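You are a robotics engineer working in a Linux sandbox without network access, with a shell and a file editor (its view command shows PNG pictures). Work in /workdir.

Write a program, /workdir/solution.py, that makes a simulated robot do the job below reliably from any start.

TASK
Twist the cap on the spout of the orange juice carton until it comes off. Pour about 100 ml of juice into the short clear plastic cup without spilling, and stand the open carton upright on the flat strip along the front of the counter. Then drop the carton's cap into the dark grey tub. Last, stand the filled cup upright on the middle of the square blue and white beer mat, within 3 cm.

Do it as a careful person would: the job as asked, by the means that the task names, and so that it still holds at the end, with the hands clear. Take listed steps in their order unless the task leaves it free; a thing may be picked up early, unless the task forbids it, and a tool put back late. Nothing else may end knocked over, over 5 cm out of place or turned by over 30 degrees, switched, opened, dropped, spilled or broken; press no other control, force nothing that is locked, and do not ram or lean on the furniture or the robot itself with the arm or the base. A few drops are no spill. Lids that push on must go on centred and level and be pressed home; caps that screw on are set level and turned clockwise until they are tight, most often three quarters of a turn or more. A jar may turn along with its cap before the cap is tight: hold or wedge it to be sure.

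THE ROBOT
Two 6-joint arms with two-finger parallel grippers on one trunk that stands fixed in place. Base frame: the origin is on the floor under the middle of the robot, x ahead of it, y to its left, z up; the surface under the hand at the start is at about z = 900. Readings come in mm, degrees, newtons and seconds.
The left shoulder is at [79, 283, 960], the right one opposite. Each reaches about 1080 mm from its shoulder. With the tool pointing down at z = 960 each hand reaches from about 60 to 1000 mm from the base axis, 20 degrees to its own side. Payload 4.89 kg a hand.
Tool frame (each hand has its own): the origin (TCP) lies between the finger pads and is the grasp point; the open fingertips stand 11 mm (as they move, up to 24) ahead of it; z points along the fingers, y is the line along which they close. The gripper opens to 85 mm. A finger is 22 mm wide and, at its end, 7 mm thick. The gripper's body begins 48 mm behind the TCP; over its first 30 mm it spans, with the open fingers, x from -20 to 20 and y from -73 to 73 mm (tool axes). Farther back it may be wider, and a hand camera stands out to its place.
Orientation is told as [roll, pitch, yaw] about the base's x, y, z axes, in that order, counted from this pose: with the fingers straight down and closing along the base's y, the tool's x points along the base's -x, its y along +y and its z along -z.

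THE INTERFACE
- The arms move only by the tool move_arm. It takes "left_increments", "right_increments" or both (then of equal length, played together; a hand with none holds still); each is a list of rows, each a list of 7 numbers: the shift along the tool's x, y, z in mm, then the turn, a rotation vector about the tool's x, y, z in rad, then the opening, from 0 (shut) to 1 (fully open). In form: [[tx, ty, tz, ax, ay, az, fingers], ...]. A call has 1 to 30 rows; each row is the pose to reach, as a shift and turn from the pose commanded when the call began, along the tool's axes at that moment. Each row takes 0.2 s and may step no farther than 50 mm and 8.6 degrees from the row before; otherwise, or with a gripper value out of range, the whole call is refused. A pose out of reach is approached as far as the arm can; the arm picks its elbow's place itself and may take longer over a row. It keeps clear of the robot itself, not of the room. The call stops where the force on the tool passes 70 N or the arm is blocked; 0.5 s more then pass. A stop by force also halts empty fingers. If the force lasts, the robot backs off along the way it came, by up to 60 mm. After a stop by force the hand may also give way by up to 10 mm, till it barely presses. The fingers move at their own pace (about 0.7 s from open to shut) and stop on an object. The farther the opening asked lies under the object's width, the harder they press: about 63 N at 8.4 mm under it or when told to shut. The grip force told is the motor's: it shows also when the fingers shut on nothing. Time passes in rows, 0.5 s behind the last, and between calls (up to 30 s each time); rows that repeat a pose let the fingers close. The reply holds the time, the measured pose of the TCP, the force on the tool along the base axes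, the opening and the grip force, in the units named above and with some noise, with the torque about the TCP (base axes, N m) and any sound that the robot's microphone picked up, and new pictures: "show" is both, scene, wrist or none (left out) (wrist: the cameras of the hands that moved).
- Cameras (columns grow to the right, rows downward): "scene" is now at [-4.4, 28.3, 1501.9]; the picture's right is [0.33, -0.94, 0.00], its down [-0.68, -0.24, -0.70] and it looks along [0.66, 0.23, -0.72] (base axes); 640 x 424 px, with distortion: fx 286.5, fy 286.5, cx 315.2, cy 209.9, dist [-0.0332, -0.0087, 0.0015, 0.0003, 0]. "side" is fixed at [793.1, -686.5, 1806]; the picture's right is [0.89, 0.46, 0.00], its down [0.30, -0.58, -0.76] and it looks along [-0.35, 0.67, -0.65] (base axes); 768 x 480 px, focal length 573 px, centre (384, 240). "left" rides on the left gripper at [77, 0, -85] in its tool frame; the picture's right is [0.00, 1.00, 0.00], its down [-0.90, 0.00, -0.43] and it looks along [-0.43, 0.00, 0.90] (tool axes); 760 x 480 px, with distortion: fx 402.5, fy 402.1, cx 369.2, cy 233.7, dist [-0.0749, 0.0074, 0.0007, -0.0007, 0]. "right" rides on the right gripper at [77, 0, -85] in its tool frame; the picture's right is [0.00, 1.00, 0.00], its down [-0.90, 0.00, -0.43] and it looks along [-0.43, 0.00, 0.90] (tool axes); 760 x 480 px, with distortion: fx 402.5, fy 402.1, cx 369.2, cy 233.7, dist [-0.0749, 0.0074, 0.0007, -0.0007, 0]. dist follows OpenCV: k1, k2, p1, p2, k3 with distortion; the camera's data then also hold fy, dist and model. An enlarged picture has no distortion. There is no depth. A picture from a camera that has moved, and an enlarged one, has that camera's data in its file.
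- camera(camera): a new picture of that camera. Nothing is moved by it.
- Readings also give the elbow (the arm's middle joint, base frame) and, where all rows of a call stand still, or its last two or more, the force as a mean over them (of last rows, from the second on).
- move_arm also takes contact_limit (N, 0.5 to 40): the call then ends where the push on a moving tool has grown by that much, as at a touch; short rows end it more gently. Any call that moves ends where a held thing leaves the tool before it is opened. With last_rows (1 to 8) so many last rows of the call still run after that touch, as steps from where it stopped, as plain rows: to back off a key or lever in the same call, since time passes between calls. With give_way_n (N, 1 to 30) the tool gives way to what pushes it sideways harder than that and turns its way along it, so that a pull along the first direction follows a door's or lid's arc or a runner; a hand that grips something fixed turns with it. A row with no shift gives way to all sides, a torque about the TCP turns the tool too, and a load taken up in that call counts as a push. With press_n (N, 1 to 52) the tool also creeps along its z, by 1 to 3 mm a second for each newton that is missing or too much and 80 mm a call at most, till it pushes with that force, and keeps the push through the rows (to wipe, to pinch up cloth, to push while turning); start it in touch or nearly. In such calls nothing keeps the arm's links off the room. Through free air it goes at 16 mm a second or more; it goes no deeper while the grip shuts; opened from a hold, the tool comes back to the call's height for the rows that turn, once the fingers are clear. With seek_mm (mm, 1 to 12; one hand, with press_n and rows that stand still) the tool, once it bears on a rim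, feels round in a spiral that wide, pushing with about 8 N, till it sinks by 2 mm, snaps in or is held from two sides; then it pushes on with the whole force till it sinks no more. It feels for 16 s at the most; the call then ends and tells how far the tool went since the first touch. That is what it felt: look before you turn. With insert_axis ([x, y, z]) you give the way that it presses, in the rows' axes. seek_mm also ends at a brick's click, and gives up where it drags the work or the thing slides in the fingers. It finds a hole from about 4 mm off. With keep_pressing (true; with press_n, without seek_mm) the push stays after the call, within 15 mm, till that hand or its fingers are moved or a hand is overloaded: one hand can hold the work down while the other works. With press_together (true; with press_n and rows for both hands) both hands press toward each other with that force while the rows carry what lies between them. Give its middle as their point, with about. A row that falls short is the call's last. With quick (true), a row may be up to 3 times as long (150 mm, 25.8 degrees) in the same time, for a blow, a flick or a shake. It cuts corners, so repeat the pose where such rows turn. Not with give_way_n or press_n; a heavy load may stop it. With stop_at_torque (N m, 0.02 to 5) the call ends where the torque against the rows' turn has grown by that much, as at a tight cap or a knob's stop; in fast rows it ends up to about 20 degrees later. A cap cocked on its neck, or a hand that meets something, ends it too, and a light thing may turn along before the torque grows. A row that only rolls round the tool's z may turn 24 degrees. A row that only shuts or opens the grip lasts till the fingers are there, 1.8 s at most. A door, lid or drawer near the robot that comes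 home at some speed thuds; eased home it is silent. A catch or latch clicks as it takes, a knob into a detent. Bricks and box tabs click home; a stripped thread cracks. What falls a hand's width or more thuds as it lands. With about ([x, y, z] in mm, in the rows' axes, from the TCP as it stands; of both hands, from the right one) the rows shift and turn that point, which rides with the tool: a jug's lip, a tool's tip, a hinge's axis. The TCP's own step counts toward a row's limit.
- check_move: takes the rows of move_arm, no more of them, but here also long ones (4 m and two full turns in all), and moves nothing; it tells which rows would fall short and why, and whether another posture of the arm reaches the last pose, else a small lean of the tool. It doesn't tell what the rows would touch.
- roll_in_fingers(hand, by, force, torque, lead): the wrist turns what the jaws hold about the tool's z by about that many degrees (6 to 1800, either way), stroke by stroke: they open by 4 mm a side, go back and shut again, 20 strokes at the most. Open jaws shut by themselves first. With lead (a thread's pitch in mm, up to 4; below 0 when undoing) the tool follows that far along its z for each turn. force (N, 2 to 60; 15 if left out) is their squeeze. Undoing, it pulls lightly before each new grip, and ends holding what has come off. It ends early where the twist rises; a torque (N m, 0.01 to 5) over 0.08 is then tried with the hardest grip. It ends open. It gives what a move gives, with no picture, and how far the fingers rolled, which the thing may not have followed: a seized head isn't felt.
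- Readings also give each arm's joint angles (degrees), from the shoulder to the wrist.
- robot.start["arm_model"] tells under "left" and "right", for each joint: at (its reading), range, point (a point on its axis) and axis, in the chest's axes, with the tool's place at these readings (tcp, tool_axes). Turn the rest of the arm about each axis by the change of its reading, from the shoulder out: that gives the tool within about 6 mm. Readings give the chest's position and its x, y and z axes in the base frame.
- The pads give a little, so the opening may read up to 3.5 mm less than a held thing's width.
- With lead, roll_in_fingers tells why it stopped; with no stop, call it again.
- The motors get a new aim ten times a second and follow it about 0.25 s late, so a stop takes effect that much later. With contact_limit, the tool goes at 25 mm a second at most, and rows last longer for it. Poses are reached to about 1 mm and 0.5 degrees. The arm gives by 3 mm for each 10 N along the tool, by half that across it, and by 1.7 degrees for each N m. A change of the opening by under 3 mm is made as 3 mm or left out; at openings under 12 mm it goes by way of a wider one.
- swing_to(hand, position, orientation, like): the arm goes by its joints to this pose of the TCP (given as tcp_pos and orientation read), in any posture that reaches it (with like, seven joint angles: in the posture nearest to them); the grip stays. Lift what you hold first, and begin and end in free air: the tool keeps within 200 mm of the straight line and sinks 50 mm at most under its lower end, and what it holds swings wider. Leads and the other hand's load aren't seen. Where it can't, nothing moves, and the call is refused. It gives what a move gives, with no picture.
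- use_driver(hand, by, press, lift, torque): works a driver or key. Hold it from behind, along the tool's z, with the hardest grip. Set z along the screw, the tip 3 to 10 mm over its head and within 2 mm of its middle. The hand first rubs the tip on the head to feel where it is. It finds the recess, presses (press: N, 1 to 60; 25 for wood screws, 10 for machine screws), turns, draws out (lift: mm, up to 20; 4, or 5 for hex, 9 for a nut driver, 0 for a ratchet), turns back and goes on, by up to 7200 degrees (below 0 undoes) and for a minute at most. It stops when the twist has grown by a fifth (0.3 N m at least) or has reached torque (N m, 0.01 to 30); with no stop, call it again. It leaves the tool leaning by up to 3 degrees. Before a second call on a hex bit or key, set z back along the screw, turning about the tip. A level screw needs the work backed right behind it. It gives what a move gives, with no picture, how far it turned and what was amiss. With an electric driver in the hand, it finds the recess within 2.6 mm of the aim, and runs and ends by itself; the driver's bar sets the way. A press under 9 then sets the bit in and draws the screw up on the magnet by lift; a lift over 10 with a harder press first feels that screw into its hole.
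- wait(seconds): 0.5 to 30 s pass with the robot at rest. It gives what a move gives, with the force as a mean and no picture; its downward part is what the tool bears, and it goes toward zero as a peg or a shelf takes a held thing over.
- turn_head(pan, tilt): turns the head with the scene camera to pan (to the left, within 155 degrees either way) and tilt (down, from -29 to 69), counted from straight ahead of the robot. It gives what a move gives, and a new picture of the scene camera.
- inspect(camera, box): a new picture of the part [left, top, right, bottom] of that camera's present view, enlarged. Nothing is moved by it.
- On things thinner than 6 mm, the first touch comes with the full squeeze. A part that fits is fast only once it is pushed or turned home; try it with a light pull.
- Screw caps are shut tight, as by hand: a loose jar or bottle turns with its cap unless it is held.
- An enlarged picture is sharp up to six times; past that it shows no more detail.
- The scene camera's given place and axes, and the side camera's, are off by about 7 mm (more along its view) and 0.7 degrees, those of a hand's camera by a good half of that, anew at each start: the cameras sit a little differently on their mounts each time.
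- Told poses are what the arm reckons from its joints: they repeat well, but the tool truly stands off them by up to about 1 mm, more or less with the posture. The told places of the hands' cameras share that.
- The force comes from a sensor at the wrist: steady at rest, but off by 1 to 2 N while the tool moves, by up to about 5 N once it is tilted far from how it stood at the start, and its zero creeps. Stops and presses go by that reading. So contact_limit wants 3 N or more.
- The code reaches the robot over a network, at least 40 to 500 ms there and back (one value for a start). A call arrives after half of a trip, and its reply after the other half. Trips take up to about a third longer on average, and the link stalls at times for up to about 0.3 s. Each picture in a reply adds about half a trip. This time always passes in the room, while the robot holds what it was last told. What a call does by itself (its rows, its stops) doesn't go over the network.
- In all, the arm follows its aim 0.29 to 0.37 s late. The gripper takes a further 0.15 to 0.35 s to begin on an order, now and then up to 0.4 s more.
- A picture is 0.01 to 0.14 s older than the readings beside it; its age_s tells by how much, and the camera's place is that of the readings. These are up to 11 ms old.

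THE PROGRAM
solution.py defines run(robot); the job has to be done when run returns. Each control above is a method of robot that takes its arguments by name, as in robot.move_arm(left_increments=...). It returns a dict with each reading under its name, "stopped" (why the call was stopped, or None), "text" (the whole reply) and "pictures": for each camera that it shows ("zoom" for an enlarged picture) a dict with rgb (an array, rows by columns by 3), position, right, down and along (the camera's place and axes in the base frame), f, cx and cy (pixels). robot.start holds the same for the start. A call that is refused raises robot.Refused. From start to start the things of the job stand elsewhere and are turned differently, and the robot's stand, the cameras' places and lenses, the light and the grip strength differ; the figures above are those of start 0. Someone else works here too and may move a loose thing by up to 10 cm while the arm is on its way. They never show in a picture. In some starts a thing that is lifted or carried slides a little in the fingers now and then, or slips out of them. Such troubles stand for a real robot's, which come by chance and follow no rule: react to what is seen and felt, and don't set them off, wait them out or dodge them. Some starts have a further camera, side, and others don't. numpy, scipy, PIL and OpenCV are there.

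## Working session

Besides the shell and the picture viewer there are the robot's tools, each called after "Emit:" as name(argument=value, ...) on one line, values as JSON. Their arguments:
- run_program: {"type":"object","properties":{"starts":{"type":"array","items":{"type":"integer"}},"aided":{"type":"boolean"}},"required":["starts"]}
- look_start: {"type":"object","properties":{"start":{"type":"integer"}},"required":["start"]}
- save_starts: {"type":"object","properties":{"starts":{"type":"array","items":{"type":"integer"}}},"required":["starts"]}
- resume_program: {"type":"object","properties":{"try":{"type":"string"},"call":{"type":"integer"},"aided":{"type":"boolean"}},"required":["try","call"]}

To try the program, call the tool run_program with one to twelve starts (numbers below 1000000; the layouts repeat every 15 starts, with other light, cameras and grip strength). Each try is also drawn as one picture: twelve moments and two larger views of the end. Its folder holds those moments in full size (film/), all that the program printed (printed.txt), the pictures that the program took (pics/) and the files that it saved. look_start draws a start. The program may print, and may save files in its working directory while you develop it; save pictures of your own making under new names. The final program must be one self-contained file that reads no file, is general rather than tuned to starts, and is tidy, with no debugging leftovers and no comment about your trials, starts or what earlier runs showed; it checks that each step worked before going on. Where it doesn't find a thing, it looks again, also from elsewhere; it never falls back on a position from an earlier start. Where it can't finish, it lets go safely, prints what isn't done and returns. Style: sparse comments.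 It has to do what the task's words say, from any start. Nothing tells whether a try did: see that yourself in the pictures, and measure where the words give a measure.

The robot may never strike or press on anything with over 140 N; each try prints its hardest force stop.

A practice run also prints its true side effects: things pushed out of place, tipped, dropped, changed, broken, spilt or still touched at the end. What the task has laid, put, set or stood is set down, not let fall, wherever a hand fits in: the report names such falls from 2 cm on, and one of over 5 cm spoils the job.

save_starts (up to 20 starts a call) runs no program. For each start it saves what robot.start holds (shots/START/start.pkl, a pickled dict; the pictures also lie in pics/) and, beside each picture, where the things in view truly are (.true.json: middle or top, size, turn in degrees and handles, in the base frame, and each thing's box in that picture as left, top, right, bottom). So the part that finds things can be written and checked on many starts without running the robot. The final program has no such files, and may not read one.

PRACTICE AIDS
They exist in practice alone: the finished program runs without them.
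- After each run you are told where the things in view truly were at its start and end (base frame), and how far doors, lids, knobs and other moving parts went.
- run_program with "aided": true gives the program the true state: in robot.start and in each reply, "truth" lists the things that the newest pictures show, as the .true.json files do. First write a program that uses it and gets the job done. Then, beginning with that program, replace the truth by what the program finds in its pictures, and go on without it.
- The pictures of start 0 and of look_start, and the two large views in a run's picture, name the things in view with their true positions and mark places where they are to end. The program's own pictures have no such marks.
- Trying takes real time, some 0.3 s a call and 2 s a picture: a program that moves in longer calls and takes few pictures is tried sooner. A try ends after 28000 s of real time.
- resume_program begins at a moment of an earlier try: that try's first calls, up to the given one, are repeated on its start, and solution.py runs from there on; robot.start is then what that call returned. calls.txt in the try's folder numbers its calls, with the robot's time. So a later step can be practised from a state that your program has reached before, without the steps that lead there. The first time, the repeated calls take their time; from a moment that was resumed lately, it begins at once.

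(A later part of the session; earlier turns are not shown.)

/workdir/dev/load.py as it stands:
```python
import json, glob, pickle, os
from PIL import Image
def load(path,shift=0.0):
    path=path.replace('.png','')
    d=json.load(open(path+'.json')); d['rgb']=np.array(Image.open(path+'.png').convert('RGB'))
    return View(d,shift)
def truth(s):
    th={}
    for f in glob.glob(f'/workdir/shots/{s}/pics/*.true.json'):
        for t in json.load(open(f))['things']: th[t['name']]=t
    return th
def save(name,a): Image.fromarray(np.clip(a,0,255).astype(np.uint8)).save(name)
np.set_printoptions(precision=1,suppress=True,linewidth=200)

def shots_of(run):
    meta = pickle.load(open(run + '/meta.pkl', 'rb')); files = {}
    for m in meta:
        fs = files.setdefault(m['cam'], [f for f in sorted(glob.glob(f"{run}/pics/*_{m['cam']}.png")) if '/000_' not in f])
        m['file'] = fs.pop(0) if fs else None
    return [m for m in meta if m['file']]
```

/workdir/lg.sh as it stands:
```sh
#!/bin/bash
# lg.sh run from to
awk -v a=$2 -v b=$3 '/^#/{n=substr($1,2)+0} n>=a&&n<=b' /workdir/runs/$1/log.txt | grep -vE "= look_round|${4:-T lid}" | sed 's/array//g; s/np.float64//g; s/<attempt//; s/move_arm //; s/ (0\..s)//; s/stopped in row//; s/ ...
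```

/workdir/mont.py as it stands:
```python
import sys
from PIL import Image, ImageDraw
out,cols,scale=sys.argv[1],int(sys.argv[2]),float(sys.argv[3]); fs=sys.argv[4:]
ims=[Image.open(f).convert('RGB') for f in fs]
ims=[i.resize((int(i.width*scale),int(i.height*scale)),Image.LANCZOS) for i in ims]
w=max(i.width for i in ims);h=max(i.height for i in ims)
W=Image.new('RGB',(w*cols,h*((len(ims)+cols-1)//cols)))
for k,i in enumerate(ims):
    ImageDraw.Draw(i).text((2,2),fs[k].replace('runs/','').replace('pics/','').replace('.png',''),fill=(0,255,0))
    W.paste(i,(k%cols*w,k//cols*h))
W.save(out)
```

```bash
cd /workdir; cat src/a_head.py src/b_see.py
```

```text
"""Open the juice carton, pour 100 ml into the cup, bin the cap and serve the cup on the beer mat.

Lengths are in mm and angles in degrees, in the base frame unless said otherwise.
"""
import itertools
import math

import cv2
import numpy as np
from scipy import ndimage, optimize, sparse
from scipy.sparse.csgraph import dijkstra
from scipy.spatial.transform import Rotation

COUNTER = 900.0
STRIP_DEPTH = 240.0
CARTON_HALF, CARTON_TOP, SPOUT_TOP, SPOUT_RADIUS = 34.5, 222.5, 233.0, 11.0
CAP_RADIUS, CAP_HEIGHT, CAP_MIDDLE = 13.5, 11.0, 231.0
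CUP_HEIGHT, CUP_RIM = 75.0, 40.5
CUP_FLOOR, CUP_FLOOR_RADIUS, CUP_FLARE = 1.0, 27.5, 0.14
TUB_RADIUS, TUB_HEIGHT = 51.0, 75.0
MAT_HALF, MAT_FRAME, MAT_THICK = 47.0, 41.0, 2.0
WANTED_ML = 100.0
JUICE_WEIGHT = 0.0102  # N per ml

UP = np.array([0.0, 0.0, 1.0])
TOOL_DOWN = np.diag([-1.0, 1.0, -1.0])


class Trouble(Exception):
    """A step that cannot be finished."""


# ---------------------------------------------------------------- geometry

def unit(v):
    v = np.asarray(v, float)
    return v / np.linalg.norm(v, axis=-1, keepdims=True)


def toward(yaw):
    a = np.radians(yaw)
    return np.stack([np.cos(a), np.sin(a), np.zeros_like(a)], -1)


def bearing(v):
    return np.degrees(np.arctan2(v[..., 1], v[..., 0]))


def wrap(angle, period=360.0):
    return (angle + period / 2) % period - period / 2


def over(place, height):
    """The point that high above the counter at a place."""
    return np.asarray(place, float)[..., :2] @ np.eye(2, 3) + (COUNTER + height) * UP


def apart(a, b):
    return np.linalg.norm(np.asarray(a)[..., :2] - np.asarray(b)[..., :2], axis=-1)


def circle(centre, radius, count=48):
    return centre + radius * toward(np.arange(count) * 360.0 / count)


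def crossing(first, second, heights):
    """The point on the second line of sight (eye, direction), at one of the heights, that is nearest the first."""
    a, b = (eye + way * ((heights - eye[2]) / way[2])[:, None] for eye, way in (first, second))
    return b[np.argmin(apart(a, b))]


def turn(axis, angle):
    return cv2.Rodrigues(unit(axis) * math.radians(angle))[0]


def side_axes(yaw, dip=0.0):
    """Tool axes with the fingers along yaw, dipped under the horizon, and the camera on top."""
    y = toward(yaw - 90)
    z = toward(yaw) * math.cos(math.radians(dip)) - UP * math.sin(math.radians(dip))
    return np.stack([np.cross(y, z), y, z], -1)


def down_axes(yaw):
    """Tool axes with the fingers down and the camera looking along yaw."""
    return side_axes(yaw + 180.0, 90.0)


def axes_of(orientation):
    return Rotation.from_euler('xyz', orientation, degrees=True).as_matrix() @ TOOL_DOWN


def orientation_of(axes):
    m = axes @ TOOL_DOWN
    pitch = math.atan2(-m[2, 0], math.hypot(m[0, 0], m[1, 0]))
    roll = math.atan2(m[2, 1], m[2, 2])
    m = m @ turn([1, 0, 0], -math.degrees(roll))
    return [math.degrees(a) for a in (roll, pitch, math.atan2(-m[0, 1], m[1, 1]))]


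def grid(low, high, cell, height):
    x, y = np.meshgrid(np.arange(low[0], high[0], cell), np.arange(low[1], high[1], cell), indexing='ij')
    return np.stack([x, y, np.full(x.shape, COUNTER + height)], -1)


def offsets(reach, cell):
    n = int(reach / cell)
    return np.mgrid[-n:n + 1, -n:n + 1] * float(cell)


def climb(score, start, steps, halvings=4):
    """Pattern search for a maximum; gives its place and value."""
    best, steps = np.array(start, float), np.array(steps, float)
    value = score(best)
    for _ in range(halvings):
        for _ in range(6):
            trials = [best + sign * step for step in np.diag(steps) for sign in (1, -1)]
            values = [score(t) for t in trials]
            if max(values) <= value:
                break
            best, value = trials[int(np.argmax(values))], max(values)
        steps /= 2
    return best, value


def ramp(x, low, high):
    return np.clip((x - low) / (high - low), 0, 1)


# ---------------------------------------------------------------- seeing

SEARCH_AREA = ((150, -750), (1150, 850))


class View:
    """A picture, white-balanced on the counter, with its camera."""

    def __init__(self, picture, shift=0.0):
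        self.eye = np.array(picture['position'], float) + shift
        self.axes = np.array([picture['right'], picture['down'], picture['along']], float)
        self.focal = np.array([picture['f'], picture.get('fy', picture['f'])], float)
        self.centre = np.array([picture['cx'], picture['cy']], float)
        self.dist = np.array(picture.get('dist', np.zeros(5)), float)
        rgb = cv2.GaussianBlur(np.asarray(picture['rgb'], np.float32), (0, 0), 0.7)
        self.size = np.array(rgb.shape[1::-1])
        some = rgb[::4, ::4].reshape(-1, 3)
        top = some.max(1)
        pale = some[(top - some.min(1) < 0.38 * top) & (top > 50) & (top < 245)]
        if len(pale) > 100:
            rgb = rgb / np.median(pale / pale.mean(1, keepdims=True), 0)
        self.white = float(np.median(pale)) if len(pale) > 100 else 120.0
        self.rgb = rgb
        self.grey = rgb.mean(2)
        self.hue, self.sat, self.val = cv2.split(cv2.cvtColor(rgb, cv2.COLOR_RGB2HSV))

    def _distort(self, n):
        x, y = n[..., 0], n[..., 1]
        k1, k2, p1, p2, k3 = self.dist
        r2 = np.minimum(x * x + y * y, 2.5)
        s = 1 + r2 * (k1 + r2 * (k2 + r2 * k3))
        return np.stack([x * s + 2 * p1 * x * y + p2 * (r2 + 2 * x * x),
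                         y * s + p1 * (r2 + 2 * y * y) + 2 * p2 * x * y], -1)

    def pixel(self, points):
        q = (np.asarray(points, float) - self.eye) @ self.axes.T
        n = np.clip(q[..., :2] / np.maximum(q[..., 2:], 1e-3), -8, 8)
        return self._distort(n) * self.focal + self.centre

    def ray(self, pixels):
        want = (np.asarray(pixels, float) - self.centre) / self.focal
        n = want.copy()
        for _ in range(8):
            n += want - self._distort(n)
        return unit(np.concatenate([n, np.ones_like(n[..., :1])], -1) @ self.axes)

    def at_height(self, pixels, height):
        d = self.ray(pixels)
        return self.eye + d * (COUNTER + height - self.eye[2]) / np.minimum(d[..., 2:], -1e-3)

    def scale(self, point):
        """Pixels per mm at a point."""
        return self.focal[0] / max((point - self.eye) @ self.axes[2], 1.0)

    def shows(self, points, margin=2):
        uv = self.pixel(points)
        return np.all((uv > margin) & (uv < self.size - 1 - margin), -1)

    def sample(self, image, points, outside=0.0):
        uv = self.pixel(points)
        return ndimage.map_coordinates(image, [uv[..., 1], uv[..., 0]], order=1, cval=outside, output=np.float32)

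    def warm(self, low, high):
        """How surely each pixel has a strong colour within a range of hues."""
        return (ramp(self.hue, low - 3, low + 3) * ramp(self.hue, high + 3, high - 3)
                * ramp(self.sat, 0.25, 0.55) * ramp(self.val, 15, 30))


def filtered(image, mask):
    """The mean of an image under a mask, at every place."""
    return cv2.filter2D(image, -1, (mask / mask.sum()).astype(np.float32), borderType=cv2.BORDER_CONSTANT)


def peak(score, points):
    i = np.unravel_index(np.argmax(score), score.shape)
    return points[i].copy(), float(score[i])


def peaks(score, points, count, least):
    """The highest places of a score that lie well apart."""
    for _ in range(count):
        place, value = peak(score, points)
        if value < least:
            return
        yield place, value
        score = np.where(apart(points, place) < 50, -1, score)


def around(place, reach):
    return np.asarray(place)[:2] - reach, np.asarray(place)[:2] + reach


def blobs(mask, least):
    """Outlines of a mask's patches, the largest first."""
    found, _ = cv2.findContours(mask.astype(np.uint8), cv2.RETR_EXTERNAL, cv2.CHAIN_APPROX_NONE)
    found = sorted((c for c in found if cv2.contourArea(c) >= least), key=cv2.contourArea, reverse=True)
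    return [c[:, 0].astype(np.float32) for c in found]


def find_caps(view, height):
    """Middles of the yellow patches that fit a level cap at that height, the best fit first."""
    ways = toward(np.arange(0, 360, 15.0))[:, :2].T
    half = CAP_HEIGHT / 2
    shape = np.vstack([circle(-half * UP, CAP_RADIUS), circle((half - 2) * UP, CAP_RADIUS),
                       circle(half * UP, CAP_RADIUS - 2)])
    mask = ndimage.binary_opening(view.warm(37, 62) > 0.5, np.ones((3, 3)))
    found = []
    for outline in blobs(mask, 20)[:12]:
        guess = view.at_height(outline.mean(0), height)
        scale = view.scale(guess)
        if not 0.4 < cv2.contourArea(outline) / (math.pi * (CAP_RADIUS * scale) ** 2) < 2.2:
            continue
        extent = (outline @ ways).max(0) + 0.5

        def misfit(xy):
            return ((view.pixel(over(xy, height) + shape) @ ways).max(0) - extent) / scale

        fit = optimize.least_squares(misfit, guess[:2], loss='soft_l1', diff_step=1e-4)
        error = np.abs(fit.fun).mean()
        if error < 2.5:
            found.append((error, over(fit.x, height)))
    return [place for _, place in sorted(found, key=lambda f: f[0])]


def find_carton(view, area=SEARCH_AREA):
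    """The middle and the yaw of the standing carton's square orange top."""
    cell = 2.0
    orange = view.warm(8, 36)
    along = np.linspace(-CARTON_HALF + 3, CARTON_HALF - 3, 16)[:, None, None]

    def outline_score(p):
        out, side = toward(p[2] + np.arange(4) * 90.0), toward(p[2] + 90 + np.arange(4) * 90.0)
        edge = over(p, CARTON_TOP) + out * CARTON_HALF + side * along
        inner, outer = (view.sample(orange, [edge + out * d * k for k in (1, 2, 3)]) for d in (-1.2, 1.2))
        return float((inner - outer).mean())

    points = grid(*area, cell, CARTON_TOP)
    flat = view.sample(view.warm(8, 62), points)
    radius = np.hypot(*offsets(62, cell))
    scores = filtered(flat, radius < CARTON_HALF + 3) - 1.5 * filtered(flat, abs(radius - 56) < 5)
    for guess, _ in peaks(scores, points, 3, 0.45):
        start = max(itertools.product(guess[0] + np.arange(-6, 7, 3), guess[1] + np.arange(-6, 7, 3),
                                      np.arange(0, 90, 6)), key=outline_score)
        fit, score = climb(outline_score, start, [2, 2, 3])
        if score > 0.4:
            return over(fit, CARTON_TOP), fit[2] % 90
    return None


def find_mat(view, area=SEARCH_AREA):
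    """The middle of the mat, by its thin blue frame."""
    cell = 2.0
    points = grid(*area, cell, MAT_THICK)
    red, _, blue = cv2.split(view.rgb)
    blueness = view.sample(ramp((blue - red) / (blue + red + 20), 0.02, 0.13), points)
    x, y = offsets(75, cell)
    best, score = None, 0.35
    for c, s, _ in toward(np.arange(0, 90, 4.0)):
        off = np.maximum(abs(c * x + s * y), abs(c * y - s * x)) - MAT_FRAME
        beside = np.maximum(filtered(blueness, abs(off - 10) < 3), filtered(blueness, abs(off + 10) < 3))
        place, value = peak(filtered(blueness, abs(off) < 2.5) - 1.5 * beside, points)
        if value > score:
            best, score = place, value
    return best


def find_tub(view, area=SEARCH_AREA, half=None):
    """The middle of the tub's dark mouth, by the half of its rim that lies that way (else the far half)."""
    cell = 2.0
    points = grid(*area, cell, TUB_HEIGHT)
    dark = view.sample(ramp(view.val / view.white, 0.55, 0.3), points, outside=0.5)
    x, y = offsets(75, cell)
    radius, angle = np.hypot(x, y), np.degrees(np.arctan2(y, x))
    away = unit((points - view.eye if half is None else half)[..., :2] + 1e-6)
    total, weights = 0.0, 0.0
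    for a in np.arange(0, 360, 30.0):
        sector = abs(wrap(angle - a)) < 15
        step = (filtered(dark, sector & (abs(radius - TUB_RADIUS + 5) < 4))
                - filtered(dark, sector & (abs(radius - TUB_RADIUS - 5) < 4)))
        weight = ramp(away @ toward(a)[:2], -0.5, 0.0)
        total, weights = total + weight * step, weights + weight
    place, score = peak(total / weights * filtered(dark, radius < TUB_RADIUS - 5), points)
    return place if score > 0.55 else None


def find_front(view):
    """A point on the counter's front edge, and the level direction from it into the counter."""
    depth, width = np.meshgrid(np.arange(120, 480, 2.0), np.arange(-400, 500, 10.0), indexing='ij')
    light = np.log(view.grey + 10)
    best, score = None, 0.35
    for yaw in np.arange(-12, 12.1, 1.0):
        points = COUNTER * UP + depth[..., None] * toward(yaw) + width[..., None] * toward(yaw + 90)
        seen = view.sample(light, points, outside=np.nan)
        rise = seen[6:] - seen[:-6]
        rise = np.nansum(rise, 1) / np.maximum(np.isfinite(rise).sum(1), 40)
        if rise.max() > score:
            best, score = (over(depth[np.argmax(rise) + 8, 0] * toward(yaw), 0), toward(yaw)), rise.max()
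    return best


def plain_ground(view, points):
    """Where the counter shows bare and even; points is a level grid of 4 mm cells."""
    light = view.sample(np.log(view.grey + 10), points)
    slope = ndimage.gaussian_gradient_magnitude(light, 1.0)
    return ((slope < 0.035) & (view.sample(view.sat, points) < 0.25)
            & (view.sample(view.val, points) > 0.35 * view.white))


def mount_error(view, tcp, axes, gap):
    """How far a hand's camera sits off its told place (tool axes), from the fingertips' outline."""
    light = np.minimum(view.grey / view.white, 1.2)
    edges, outward = [], []
    for side in (1, -1):
        pad, back = side * gap / 2, side * (gap / 2 + 7)
        corners = np.array([[10.5, back, 1], [10.5, back, 9.5], [10.5, pad, 9.5], [-11, pad, 9.5], [-11, pad, -15]])
        for a, b in zip(corners, corners[1:]):
            edge = tcp + (a + (b - a) * np.linspace(0.2, 0.8, 8)[:, None]) @ axes.T
            du, dv = unit(view.pixel(edge[-1]) - view.pixel(edge[0]))
            edges.append(edge)
            outward.append(side * (du * view.axes[1] - dv * view.axes[0]) / view.scale(edge[0]))
    edges, outward = np.array(edges), np.array(outward)[:, None]

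    def score(error, widths=(1, 2, 3)):
        at = edges - axes @ error
        step = [view.sample(light, at + outward * w) - view.sample(light, at - outward * w) for w in widths]
        return float(np.mean(step))

    start = max((np.array([x, y, 0.0]) for x in range(-12, 13, 2) for y in range(-10, 11, 2)),
                key=lambda e: score(e, (3, 6, 9)))
    fit = optimize.minimize(lambda e: -score(e, (3, 6, 9)), start, method='Nelder-Mead',
                            options={'initial_simplex': start + 2 * np.eye(4, 3), 'xatol': 0.05})
    fit = optimize.minimize(lambda e: -score(e), fit.x, method='Nelder-Mead',
                            options={'initial_simplex': fit.x + np.eye(4, 3), 'xatol': 0.05})
    return fit.x if -fit.fun > 0.15 and np.linalg.norm(fit.x) < 25 else np.zeros(3)


def rim_scores(view, points):
    """How much of a lone thin ring of the cup's size lies round each point of a level 1 mm grid."""
    seen = view.shows(points)
    if not seen.any():
        return np.zeros(seen.shape)
    light = np.log(view.grey + 10)
    shrink = view.scale(points[seen].mean(0))
    if shrink > 1.5:
        light = cv2.GaussianBlur(light, (0, 0), 0.35 * shrink)
    flat = view.sample(light, points, outside=float(np.median(light[::4, ::4])))
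    lines = flat - cv2.GaussianBlur(ndimage.median_filter(flat, 7), (0, 0), 0.5)
    gx, gy = ndimage.sobel(lines, 0) / 8, ndimage.sobel(lines, 1) / 8
    xx, yy, xy = (cv2.GaussianBlur(a, (0, 0), 1.2) for a in (gx * gx, gy * gy, gx * gy))
    energy = xx + yy + 4 * np.median((xx + yy)[seen]) + 1e-5
    x, y = offsets(CUP_RIM + 11, 1)
    twice = 2 * np.arctan2(y, x)

    def along(radius):
        ring = np.exp(-0.5 * (np.hypot(x, y) - radius) ** 2)
        return sum(cv2.filter2D(part / energy, -1, ring * wave / ring.sum(), borderType=cv2.BORDER_CONSTANT)
                   for part, wave in ((xx - yy, np.cos(twice)), (2 * xy, np.sin(twice))))

    return along(CUP_RIM) - 0.6 * np.maximum(along(CUP_RIM + 8), 0)


def find_cups(view, place, reach, least=0.35):
    """Places near a given one that may be the middle of the cup's rim, with their scores, the best first."""
    points = grid(*around(place, reach + CUP_RIM + 10), 1.0, CUP_HEIGHT)
    near = np.abs(points - over(place, CUP_HEIGHT)).max(-1) < reach
    return list(peaks(rim_scores(view, points) * near, points, 3, least))


def fit_rim(views, place, reach):
    """The middle of the cup's rim, with its height, where close views agree on it."""
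    found = []
    for height in CUP_HEIGHT + np.arange(-12, 7, 1.5):
        points = grid(*around(place, reach + CUP_RIM + 10), 1.0, height)
        scores = np.array([rim_scores(view, points) for view in views])
        found.append(peak((scores.mean(0) + scores.min(0)) / 2, points))
    places, scores = zip(*found)
    if max(scores) < 0.28:
        return None
    best = places[np.argmax(scores)]
    return np.average(places, 0, np.maximum(np.array(scores) - 0.85 * max(scores), 0) * (apart(places, best) < 12))


def juice_depth(view, cup):
    """How high the juice stands on the cup's far wall; below 0 while it doesn't cover the floor."""
    juice = view.warm(12, 55)
    depths = np.arange(-25, CUP_HEIGHT - 10, 0.25)[:, None, None]
    outward = toward(bearing(cup - view.eye) + np.arange(-25, 41, 5.0))
    wall = over(cup, CUP_FLOOR) + depths * UP + (CUP_FLOOR_RADIUS + CUP_FLARE * depths) * outward
    filled = np.cumsum(view.sample(juice, wall) - 0.5, 0)
    return float(np.median(depths.ravel()[np.argmax(filled, 0)]))


def juice_ml(depth):
    depth = max(depth, 0.0)
    low, high = CUP_FLOOR_RADIUS, CUP_FLOOR_RADIUS + CUP_FLARE * depth
    return math.pi * depth * (low * low + low * high + high * high) / 3000


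class Seat:
    """How the carton sits in the fingers, followed by the print on the face that the hand's camera sees.

    Its state is the shift along the tool's x and z and the turn about its y since it was gripped.
    """

    def __init__(self, view, tcp, axes):
        self.state = np.zeros(3)
        up, across = np.mgrid[8:80, -30:31]
        self.face = np.stack([up, across, np.full(up.shape, -CARTON_HALF)], -1)
        self.prints = [view.sample(self._detail(view, blur), tcp + self.face @ axes.T) for blur in (14, 5)]

    @staticmethod
    def _detail(view, blur):
        light = np.log(view.rgb[..., 2] + 15)
        return cv2.blur(cv2.GaussianBlur(light, (0, 0), blur), (3, 3)) - cv2.blur(light, (8 * blur, 8 * blur))

    def place(self, points, state=None):
        """Where points of the carton, as gripped, now lie in the tool's frame."""
        x, z, pivot = self.state if state is None else state
        return np.asarray(points, float) @ turn([0, 1, 0], pivot).T + [x, 0, z]

    def update(self, view, tcp, axes):
        def match(state, detail, known, step):
            points = tcp + self.place(self.face[::step, ::step], state) @ axes.T
            seen = view.sample(detail, points, outside=np.nan)
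            ok = np.isfinite(seen)
            a, b = seen[ok], known[::step, ::step][ok]
            return float(a @ b / math.sqrt((a @ a) * (b @ b) + 1e-9)) * min(1.0, 0.4 + ok.mean())

        fine = self._detail(view, 5)
        state, score = climb(lambda s: match(s, fine, self.prints[1], 2), self.state, [1, 1, 1], 2)
        if score < 0.8:
            coarse = self._detail(view, 14)
            states = sorted(itertools.product(range(-40, 21, 4), range(-12, 13, 6), range(-24, 25, 4)),
                            key=lambda s: match(s, coarse, self.prints[0], 3))
            for start in states[-8:]:
                fit = optimize.minimize(lambda s: -match(s, fine, self.prints[1], 2), start, method='Nelder-Mead',
                                        options={'initial_simplex': start + 2 * np.eye(4, 3), 'xatol': 0.2})
                if -fit.fun > score + 0.05:
                    state, score = fit.x, -fit.fun
        if score > 0.5:
            self.state = state
        return score
```

```bash
cd /workdir; cat src/c_arm.py; cat dev/hook.py; cat dev/lib.py; ls runs/019_start3 runs/019_start3/pics | head -80
```

```text
# ---------------------------------------------------------------- arms

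ROW_TIME, MAX_ROWS, FULL_GAP = 0.2, 30, 85.0
SIDE, DOWN = -1, 1
TRAVEL_HEIGHT = 330.0
MAST = [0.0, 0.0, 700.0, 45.0]
LINK_BALLS, LINK_RADII = (8, 3, 8, 3, 3), (50, 66, 44, 50, 52)
HAND_BALLS = np.array([[0, 47, 0, 13], [0, -47, 0, 13], [0, 56, -32, 17], [0, -56, -32, 17], [0, 52, -65, 21],
                       [0, -52, -65, 21], [0, 0, -72, 25], [0, 0, -110, 39], [0, 0, -150, 41], [0, 0, -195, 42],
                       [0, 0, -250, 48], [84, 0, -100, 28]], float)


def between(start, end, shares):
    """Poses at these shares of the straight way between two poses."""
    spin = Rotation.from_matrix(start[1].T @ end[1]).as_rotvec()
    return [(start[0] + (end[0] - start[0]) * s, start[1] @ cv2.Rodrigues(spin * s)[0]) for s in shares]


def trace(poses, step=30.0):
    """The TCPs and the tool axes about every step along the way through poses."""
    way = [poses[0]]
    for a, b in zip(poses, poses[1:]):
        count = 1 + int(max(np.linalg.norm(a[0] - b[0]), 150 * np.abs(a[1] - b[1]).max()) / step)
        way += between(a, b, np.arange(1, count + 1) / count)
    return tuple(np.array(part) for part in zip(*way))


def room(balls, posts):
    """The least gap between balls (x, y, z, radius) and posts on the counter (x, y, height, radius)."""
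    least = np.full(balls.shape[:-2], 1000.0)
    x, y, z, size = np.moveaxis(balls, -1, 0)
    for px, py, height, radius in posts:
        level = np.maximum(np.sqrt((x - px) ** 2 + (y - py) ** 2) - radius, 0)
        above = np.maximum(z - COUNTER - height, 0)
        least = np.minimum(least, (np.sqrt(level ** 2 + above ** 2) - size).min(-1))
    return least


def arms_gap(first, second):
    """The least gap between the balls of two arms, less the margin that the robot keeps round its links."""
    a, b = first[..., :3], second[..., :3]
    squares = (a * a).sum(-1)[..., None] + (b * b).sum(-1)[..., None, :] - 2 * a @ np.swapaxes(b, -1, -2)
    a, b = (balls[..., 3] + 20 * (balls[..., 3] > 35) for balls in (first, second))
    return (np.sqrt(np.abs(squares)) - a[..., None] - b[..., None, :]).min((-1, -2))


def danger(gap):
    """What it costs to pass with that gap."""
    return 6 * ramp(gap, 45, 15) + 300 * ramp(gap, 15, 0)


def hidden(eye, points, balls):
    """Which points the balls hide from an eye."""
    rays = np.asarray(points) - eye
    length = np.linalg.norm(rays, axis=-1, keepdims=True)
    centres = balls[:, :3] - eye
    along = (rays / length) @ centres.T
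    return np.any(((centres ** 2).sum(1) - along ** 2 < (balls[:, 3] + 8) ** 2) & (along > 0) & (along < length), -1)


class Arm:
    def __init__(self, job, hand):
        self.job, self.hand = job, hand
        self.opening, self.held = 1.0, None
        self.outward = 1 if hand == 'left' else -1
        start = job.readings
        model = start['arm_model'][hand]
        joints = np.array(model['point'])
        self.base = np.array(start['chest position']) + joints[0]
        across = unit(joints[1] - joints[0])
        self.offsets = (joints - joints[0]) @ across
        in_plane = joints - np.outer(self.offsets, across)
        self.upper, self.fore = np.linalg.norm(in_plane[[3, 4]] - in_plane[[1, 3]], axis=1)
        *knuckle, self.tool = np.array(model['tool_axes']) @ (np.array(model['tcp']) - joints[5])
        self.knuckle = math.hypot(*knuckle)
        self.mount = np.zeros(3)

    def read(self, name):
        return np.array(self.job.readings[f'{self.hand}_{name}'], float)

    @property
    def pose(self):
        return self.read('tcp_pos'), axes_of(self.read('orientation'))

    @property
    def other(self):
        return self.job.right if self.hand == 'left' else self.job.left

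    @property
    def heading(self):
        return bearing(self.pose[1][:, 2])

    @property
    def posture(self):
        return DOWN if self.read('joint angles')[5] > 0 else SIDE

    def model(self, pose, posture=None):
        """Balls that fill the arm at a pose (or at many), and whether that is well within its reach."""
        tcp, axes = pose
        wrist = tcp - self.tool * axes[..., 2]
        span = np.maximum(apart(wrist, self.base), self.offsets[5])
        yaw = bearing(wrist - self.base) + self.outward * np.degrees(np.arcsin(self.offsets[5] / span))
        ahead, right = toward(yaw), toward(yaw - 90)
        inward = right * self.outward
        link = -(posture or self.posture) * np.cross(right, axes[..., 2])
        knuckle = wrist + self.knuckle * unit(link + 1e-9)

        def lean(v):
            return np.arctan2((v * ahead).sum(-1), v[..., 2])

        out, up = ((knuckle - self.base) * ahead).sum(-1), knuckle[..., 2] - self.base[2]
        reach = np.hypot(out, up)
        slant = lean(knuckle - self.base) - np.arccos(
            np.clip((self.upper ** 2 + reach ** 2 - self.fore ** 2) / (2 * self.upper * reach), -1, 1))
        elbow = self.base + self.upper * (ahead * np.sin(slant)[..., None] + UP * np.cos(slant)[..., None])
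        bend = np.degrees(lean(knuckle - elbow) - lean(link)) - 90
        within = ((260 < reach) & (reach < self.upper + self.fore - 6) & (out > 175) & (-60 < bend) & (bend < 265)
                  & (np.linalg.norm(link, axis=-1) > 0.3))
        chain = [self.base + self.offsets[1] * inward, elbow + self.offsets[1] * inward, elbow,
                 knuckle - self.offsets[5] * inward, knuckle, wrist]
        centres = np.concatenate([*(np.linspace(a, b, n, axis=-2) for a, b, n in zip(chain, chain[1:], LINK_BALLS)),
                                  tcp[..., None, :] + HAND_BALLS[:, :3] @ np.swapaxes(axes, -1, -2)], -2)
        radii = np.r_[np.repeat(LINK_RADII, LINK_BALLS), HAND_BALLS[:, 3]]
        return centres @ np.eye(3, 4) + np.outer(radii, [0, 0, 0, 1]), within

    @property
    def balls(self):
        return self.model(self.pose)[0]

    def _rows(self, start, poses):
        back = start[1].T
        return {f'{self.hand}_increments': [
            [*map(float, back @ (tcp - start[0])), *map(float, Rotation.from_matrix(back @ axes).as_rotvec()),
             self.opening] for tcp, axes in poses]}

    def reaches(self, poses):
        return 'fall short' not in self.job.robot.check_move(**self._rows(self.pose, poses))['text']

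    def go(self, *poses, speed=200.0, spin=38.0, start=None, show=None, touch=None):
        """Move straight through the poses (mm/s, degrees/s). Tells whether a touch of that many N ended it."""
        start = last = start or self.pose
        way = []
        for pose in poses:
            angle = np.degrees(Rotation.from_matrix(last[1].T @ pose[1]).magnitude())
            count = max(1, math.ceil(max(np.linalg.norm(pose[0] - last[0]) / speed, angle / spin) / ROW_TIME))
            shares = np.arange(1, count + 1) / count
            if self.held and count > 2:
                shares = np.r_[0.3 / count, shares[:-1], 1 - 0.3 / count, 1]
            way += between(last, pose, shares)
            last = pose
        while way:
            part, way = way[:MAX_ROWS], way[MAX_ROWS:]
            options = {'contact_limit': touch} if touch else {}
            if show and not way:
                options['show'] = show
            reply = self.job.call('move_arm', **self._rows(start, part), **options)
            self.check_hold()
            if touch and reply['stopped']:
                return True
            start = part[-1]
            if np.linalg.norm(self.pose[0] - start[0]) > 12:
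                self.job.margin += 10
                raise Trouble(f'the {self.hand} arm fell short ({reply["stopped"]})')
        return False

    def shift(self, by, **options):
        tcp, axes = self.pose
        return self.go((tcp + by, axes), **options)

    def swing(self, pose, posture):
        like = [0, 10, 0, 85, 0, -90, 0] if posture == SIDE else [0, 0, 0, 80, 70, 90, 0]
        like[0] = -self.outward * bearing(pose[0] - self.base) - 15
        self.job.call('swing_to', hand=self.hand, position=[float(v) for v in pose[0]],
                      orientation=orientation_of(pose[1]), like=like)
        self.check_hold()
        if self.posture != posture or np.linalg.norm(self.pose[0] - pose[0]) > 15:
            raise Trouble(f'the {self.hand} arm did not swing round')

    def fingers(self, gap):
        self.opening = float(np.clip(gap / FULL_GAP, 0, 1))
        self.job.call('move_arm', **{f'{self.hand}_increments': [[0.0] * 6 + [self.opening]] * 3})

    def grip(self, thing, width, squeeze):
        """Close on a thing to that many mm under its width."""
        self.fingers(width - squeeze)
        if abs(self.read('finger_gap') + 1.5 - width) > 6 or self.read('gripper_force') < 3:
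            raise Trouble(f'the fingers missed the {thing}')
        self.held = thing

    def release(self, gap=FULL_GAP):
        self.held = None
        self.fingers(gap)

    def check_hold(self):
        if self.held and self.read('gripper_force') < 1.5:
            thing, self.held = self.held, None
            raise Trouble(f'the {thing} slipped out of the fingers')

    def load(self):
        """The downward pull on the tool, in N, with the sensor's offset in it."""
        return -self.job.call('wait', seconds=1.0)[f'{self.hand}_mean force'][2]

    def view(self):
        """The picture of the hand's camera at the present pose."""
        return View(self.job.picture(self.hand), self.pose[1] @ self.mount)

    def calibrate(self):
        self.mount = mount_error(View(self.job.picture(self.hand)), *self.pose, float(self.read('finger_gap')))


class Routes:
    """The safest ways on which an arm carries a thing low over the counter, to every place and heading."""

    def __init__(self, job, arm, pose_at, start, radius, height):
        self.start = np.r_[start[:2], arm.heading]
        ground = grid((200, -760), (1120, 700), 20.0, 0.0)
        swerves = np.arange(-50, 51, 10.0)
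        self.places = np.repeat(ground.reshape(-1, 3), len(swerves), 0)
        self.swerves = np.resize(swerves, len(self.places))
        self.yaws = bearing(self.places - arm.base) + self.swerves

        posts, other = job.posts([arm.held]), arm.other.balls
        solid = np.vstack([posts, other[other[:, 2] - other[:, 3] < COUNTER + height + 40]])
        gap = (apart(ground[:, :, None], solid) - solid[:, 3]).min(-1) - radius
        risk = danger(gap) + danger(job.depth(ground)) + 3 * ramp(job.free_round(ground), radius, radius - 20)
        self.risk = np.repeat(risk.ravel(), len(swerves)) + danger(job.gaps(arm, pose_at(self.places, self.yaws), posts))

        nodes = np.arange(len(self.places)).reshape(*ground.shape[:2], -1)
        links = []
        for step in list(itertools.product((1, 0, -1), repeat=3))[:13]:
            a, b = (nodes[tuple(slice(max(sign * s, 0), min(sign * s, 0) or None) for s in step)].ravel()
                    for sign in (1, -1))
            links.append((np.linalg.norm(np.multiply(step, (20, 20, 30))) * (1 + (self.risk[a] + self.risk[b]) / 2), a, b))
        cost, a, b = (np.concatenate(part) for part in zip(*links))
        first = np.argmin(np.hypot(apart(self.places, start), 2 * wrap(self.yaws - arm.heading)))
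        graph = sparse.csr_matrix((cost, (a, b)), shape=(nodes.size,) * 2)
        self.costs, self.before = dijkstra(graph, directed=False, indices=first, return_predecessors=True)

    def best(self, cost, more=None):
        """The way to the cheapest end, by a cost for each place and a further one for places and headings."""
        total = cost + 0.1 * self.costs + 10 * self.risk + abs(self.swerves)
        ends = np.argsort(total)[:3000]
        node = ends[np.argmin(total[ends] + (more(self.places[ends], self.yaws[ends]) if more else 0))]
        way = [np.r_[self.places[node, :2], self.yaws[node]]]
        while self.before[node] >= 0:
            node = self.before[node]
            way.append(np.r_[self.places[node, :2], self.yaws[node]])
        way = np.array([self.start, *way[-2:0:-1], way[0]])
        way[1:-1] = ndimage.gaussian_filter1d(way, 1.0, 0, mode='nearest')[1:-1]
        return way


def strides(way):
    """Places and headings along a way (x, y, yaw), a row of careful carrying apart."""
    run = np.r_[0, np.cumsum(np.linalg.norm(np.diff(way, axis=0) * (1, 1, 4), axis=1) + 1e-6)]
    marks = np.linspace(0, run[-1], 2 + int(run[-1] / 18))
    return [(over((x, y), 0), yaw) for x, y, yaw in zip(*(np.interp(marks, run, part) for part in way.T))]


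# ---- dev only
import time as _time
np.set_printoptions(precision=1, suppress=True, linewidth=200)
import builtins as _b
_log = open('log.txt', 'w')
def print(*a, **k):
    _b.print(*a, file=_log, flush=True)
    if not str(a[0]).startswith(('#', '   ')): _b.print(f'[#{_n[0]}]', *a)
_call = Job.call
_last = {}
_meta = []
_n = [0]
def _logged(self, name, **a):
    r = _call(self, name, **a)
    _n[0] += 1
    import sys
    f = sys._getframe(1); names = []
    while f:
        if f.f_code.co_name not in ('_send', 'go', 'run', '_w', 'shift', 'picture', '<module>', '_run_code', '_run_module_as_main', '<genexpr>'): names.append(f.f_code.co_name)
        f = f.f_back
    h = a.get('hand') or ('left' if 'left_increments' in a else 'right' if 'right_increments' in a or name == 'wait' else None)
    s = f"#{_n[0]} {self.readings['clock']} {name} {'<'.join(names[:3])}"
    if h:
        R = self.readings
        s += f" {h[0]} {R[h+'_tcp_pos']} F{r.get(h+'_mean force') or R[h+'_contact_force']} g{R[h+'_finger_gap']}/{R[h+'_gripper_force']}"
    if r.get('stopped'): s += ' STOP ' + r['stopped'][:110]
    print(s)
    for t in r.get('truth') or []:
        if t['name'] in ('juice carton', 'plastic cup', 'lid', 'scrap tub', 'beer mat', 'small block'):
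            v = (t['centre'], t['yaw'], t['tilt'])
            if _last.get(t['name']) != v:
                _last[t['name']] = v
                print('      T', t['name'], *v)
    for cam in r.get('pictures') or {}:
        arm = getattr(self, cam, None) if cam in ('left', 'right') else None
        _meta.append(dict(n=_n[0], cam=cam, names=names[:5], truth=dict(_last), pose=arm and arm.pose, tilt=self.tilt,
                          shift=arm.pose[1] @ arm.mount if arm else self.scene_shift, cup=self.cup))
        import pickle; pickle.dump(_meta, open('meta.pkl', 'wb'))
    return r
Job.call = _logged
def _trace(owner, name, fmt=lambda a, r: r):
    fn = getattr(owner, name) if owner else globals()[name]
    def _w(*a, **k):
        t0 = _time.process_time(); r = fn(*a, **k)
        print('      =', name, fmt(a, r), f'({_time.process_time()-t0:.1f}s)'); return r
    if owner: setattr(owner, name, _w)
    else: globals()[name] = _w
for _f in ('find_carton', 'find_mat', 'find_tub', 'find_caps', 'fit_rim', 'find_front', 'mount_error'): _trace(None, _f)
_trace(None, 'find_cups', lambda a, r: [(p, round(s, 2)) for p, s in r])
_trace(None, 'spill_tilt', lambda a, r: (round(a[0], 2), round(r, 1)))
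_trace(Job, 'watch_cup', lambda a, r: f'tilt {a[0].tilt:.2f} depth {r} ml {a[0].poured:.1f}')
_trace(Seat, 'update', lambda a, r: (a[0].state, round(r, 2)))
_trace(Routes, 'best', lambda a, r: r[[*range(0, len(r) - 1, max(1, len(r) // 5)), -1]].round().astype(int).tolist())
_trace(Routes, '__init__')
_trace(Job, 'cap_in_tub')
def _map(a, r):
    j = a[0]
    im = np.dstack([j.cluttered * 255, np.minimum(j.free * 2.5, 255), j.plain * 100]).astype(np.uint8)[::-1, ::-1, ::-1]
    cv2.imwrite(f'map_{_n[0]:03d}.png', im)
    return ''
_trace(Job, 'look_round', _map)
import glob
for f in sorted(glob.glob('/workdir/src/*.py')): exec(open(f).read())
exec(open('/workdir/dev/load.py').read())
runs/019_start3:
calls.txt
film
film.png
log.txt
map_001.png
map_006.png
map_018.png
map_031.png
meta.pkl
pics
printed.txt
solution.py

runs/019_start3/pics:
000_left.json
000_left.png
000_right.json
000_right.png
000_scene.json
000_scene.png
000_side.json
000_side.png
001_scene.json
001_scene.png
010_scene.json
010_scene.png
011_scene.json
011_scene.png
012_zoom.json
012_zoom.png
014_right.json
014_right.png
016_scene.json
016_scene.png
022_right.json
022_right.png
026_scene.json
026_scene.png
027_right.json
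027_right.png
028_right.json
028_right.png
030_right.json
030_right.png
031_right.json
031_right.png
032_right.json
032_right.png
042_right.json
042_right.png
043_scene.json
043_scene.png
044_zoom.json
044_zoom.png
045_zoom.json
045_zoom.png
046_zoom.json
046_zoom.png
047_zoom.json
047_zoom.png
048_zoom.json
048_zoom.png
049_zoom.json
049_zoom.png
050_zoom.json
050_zoom.png
051_zoom.json
051_zoom.png
054_left.json
054_left.png
055_left.json
055_left.png
065_left.json
065_left.png
071_zoom.json
071_zoom.png
074_left.json
074_left.png
078_left.json
```

```bash
cd /workdir/runs/019_start3/pics; python3 ../../../mont.py /tmp/m.png 3 0.6 022_right.png 027_right.png 028_right.png 032_right.png 042_right.png 043_scene.png; cd /workdir; ./lg.sh 019_start6 1 400 | grep -E "watch_cup|spill|update" | cut -c1-150
```

```text
      = update (([-0.5,  0.5,  0. ]), 0.92)
      = update (([-0.5,  0. ,  0. ]), 0.8)
      = update (([-0.5,  1. ,  0. ]), 0.76)
      = update (([-0.5,  0. ,  0. ]), 0.79)
      = update (([0., 0., 0.]), 0.96)
      = update (([0., 0., 0.]), 0.96)
      = update (([0. , 0.5, 0. ]), 0.85)
      = update (([0. , 0.5, 0. ]), 0.85)
      = update (([0. , 0.5, 0. ]), 0.83)
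      = spill_tilt (8.69, 70.9)
#61 158.8 inspect zoom<watch_cup<pour
      = watch_cup tilt 0.00 depth -25.0 ml 0.0
      = update (([-1. ,  0.5,  0. ]), 0.73)
      = update (([-1. ,  0.5,  0. ]), 0.74)
#64 165.8 inspect zoom<watch_cup<dose
      = watch_cup tilt 70.93 depth -25.0 ml 0.0
      = update (([-1.,  0.,  0.]), 0.73)
#66 167.7 inspect zoom<watch_cup<dose
      = watch_cup tilt 72.13 depth -25.0 ml 0.0
      = update (([-1.,  1.,  0.]), 0.71)
#68 169.6 inspect zoom<watch_cup<dose
      = watch_cup tilt 73.33 depth -25.0 ml 0.0
      = update (([0. , 0.5, 1. ]), 0.69)
#70 171.6 inspect zoom<watch_cup<dose
      = watch_cup tilt 74.53 depth -25.0 ml 0.0
      = update (([-1. ,  0.5,  0. ]), 0.7)
#72 173.5 inspect zoom<watch_cup<dose
      = watch_cup tilt 75.73 depth -25.0 ml 0.0
      = update (([-1.,  0.,  0.]), 0.73)
#74 175.4 inspect zoom<watch_cup<dose
      = watch_cup tilt 76.93 depth -25.0 ml 0.0
      = update (([-1.,  0.,  0.]), 0.72)
#76 177.3 inspect zoom<watch_cup<dose
      = watch_cup tilt 78.13 depth -25.0 ml 0.0
      = update (([-1.,  0.,  0.]), 0.74)
#78 179.2 inspect zoom<watch_cup<dose
      = watch_cup tilt 79.33 depth -25.0 ml 0.0
      = update (([-1.,  0.,  0.]), 0.74)
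#80 181.0 inspect zoom<watch_cup<dose
      = watch_cup tilt 80.53 depth 3.375 ml 8.2
      = update (([-1.,  0.,  0.]), 0.75)
#82 183.0 inspect zoom<watch_cup<dose
      = watch_cup tilt 80.92 depth 7.625 ml 18.8
      = update (([-1.,  0.,  0.]), 0.75)
#84 185.0 inspect zoom<watch_cup<dose
      = watch_cup tilt 81.30 depth 12.625 ml 32.0
      = update (([-1. , -0.5,  0. ]), 0.75)
#86 186.9 inspect zoom<watch_cup<dose
      = watch_cup tilt 81.65 depth 17.125 ml 44.3
      = update (([-1.,  0.,  0.]), 0.75)
#88 188.7 inspect zoom<watch_cup<dose
      = watch_cup tilt 81.97 depth 20.75 ml 54.7
      = update (([-1.5,  0. ,  0. ]), 0.75)
#90 190.7 inspect zoom<watch_cup<dose
      = watch_cup tilt 82.28 depth 24.25 ml 65.0
      = update (([-1.5,  0.5,  0. ]), 0.73)
#92 192.6 inspect zoom<watch_cup<dose
      = watch_cup tilt 82.67 depth 28.125 ml 76.8
      = update (([-1.5,  0. ,  0. ]), 0.73)
#94 194.5 inspect zoom<watch_cup<dose
      = watch_cup tilt 82.86 depth 30.75 ml 85.1
      = update (([-1.5,  0. ,  0. ]), 0.72)
#96 196.7 inspect zoom<watch_cup<dose
      = watch_cup tilt 82.92 depth 32.5 ml 90.7
      = update (([-1.5,  0.5,  0. ]), 0.71)
#98 198.5 inspect zoom<watch_cup<dose
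      = watch_cup tilt 83.06 depth 35.0 ml 98.9
      = update (([-1.5, -1. , -1. ]), 0.72)
#101 203.3 inspect zoom<watch_cup<pour
      = watch_cup tilt 77.06 depth 39.0 ml 112.3
      = update (([-0.5,  0.5, -0.5]), 0.85)
      = update (([-0.5,  0.5, -0.5]), 0.85)
      = update (([-0.5,  1. , -0.5]), 0.73)
      = update (([-0.5,  0. , -0.5]), 0.85)
      = update (([-0.5, -0.5, -1. ]), 0.76)
      = update (([-0.5, -1. , -1. ]), 0.74)
      = update (([-0.5, -0.5, -1. ]), 0.77)
```

View /tmp/m.png

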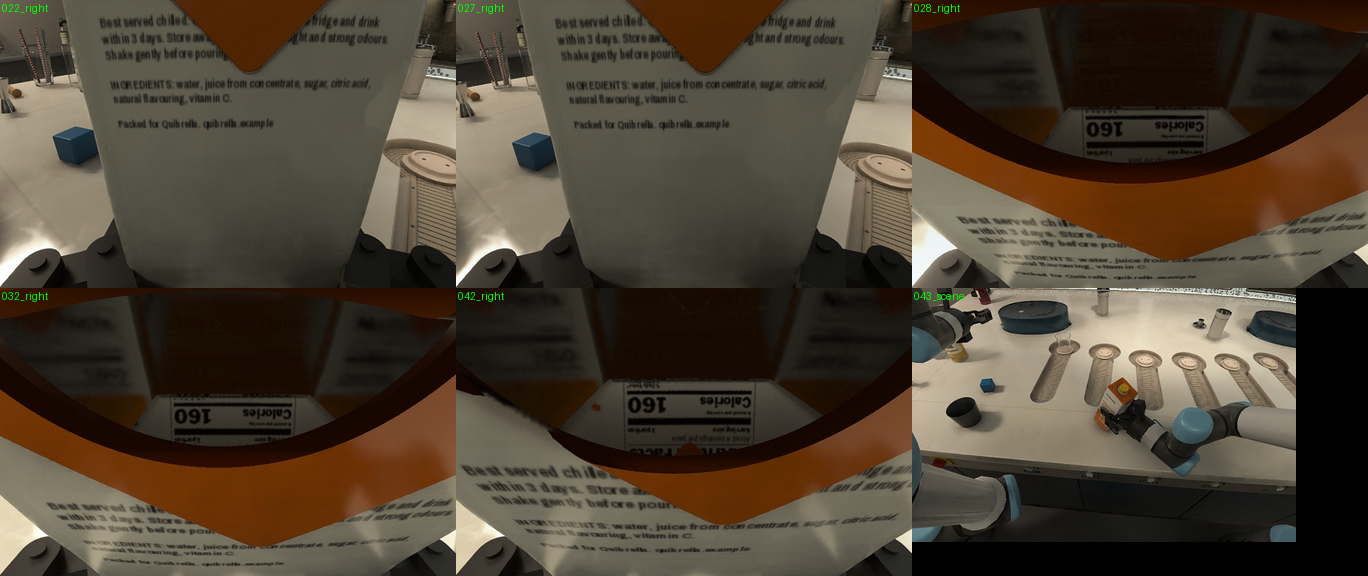

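```bash
cd /workdir; cat dev/load.py; ls runs/015_start3; grep -E "carton|update" runs/015_start3/log.txt | grep -v find_ | cut -c1-170 | head -70
```

```text
import json, glob, pickle, os
from PIL import Image
def load(path,shift=0.0):
    path=path.replace('.png','')
    d=json.load(open(path+'.json')); d['rgb']=np.array(Image.open(path+'.png').convert('RGB'))
    return View(d,shift)
def truth(s):
    th={}
    for f in glob.glob(f'/workdir/shots/{s}/pics/*.true.json'):
        for t in json.load(open(f))['things']: th[t['name']]=t
    return th
def save(name,a): Image.fromarray(np.clip(a,0,255).astype(np.uint8)).save(name)
np.set_printoptions(precision=1,suppress=True,linewidth=200)

def shots_of(run):
    meta = pickle.load(open(run + '/meta.pkl', 'rb')); files = {}
    for m in meta:
        fs = files.setdefault(m['cam'], [f for f in sorted(glob.glob(f"{run}/pics/*_{m['cam']}.png")) if '/000_' not in f])
        m['file'] = fs.pop(0) if fs else None
    return [m for m in meta if m['file']]
calls.txt
film
film.png
map_001.png
map_006.png
map_018.png
map_030.png
map_103.png
map_127.png
map_146.png
map_165.png
map_184.png
pics
printed.txt
solution.pygrep: runs/015_start3/log.txt: No such file or directory
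```

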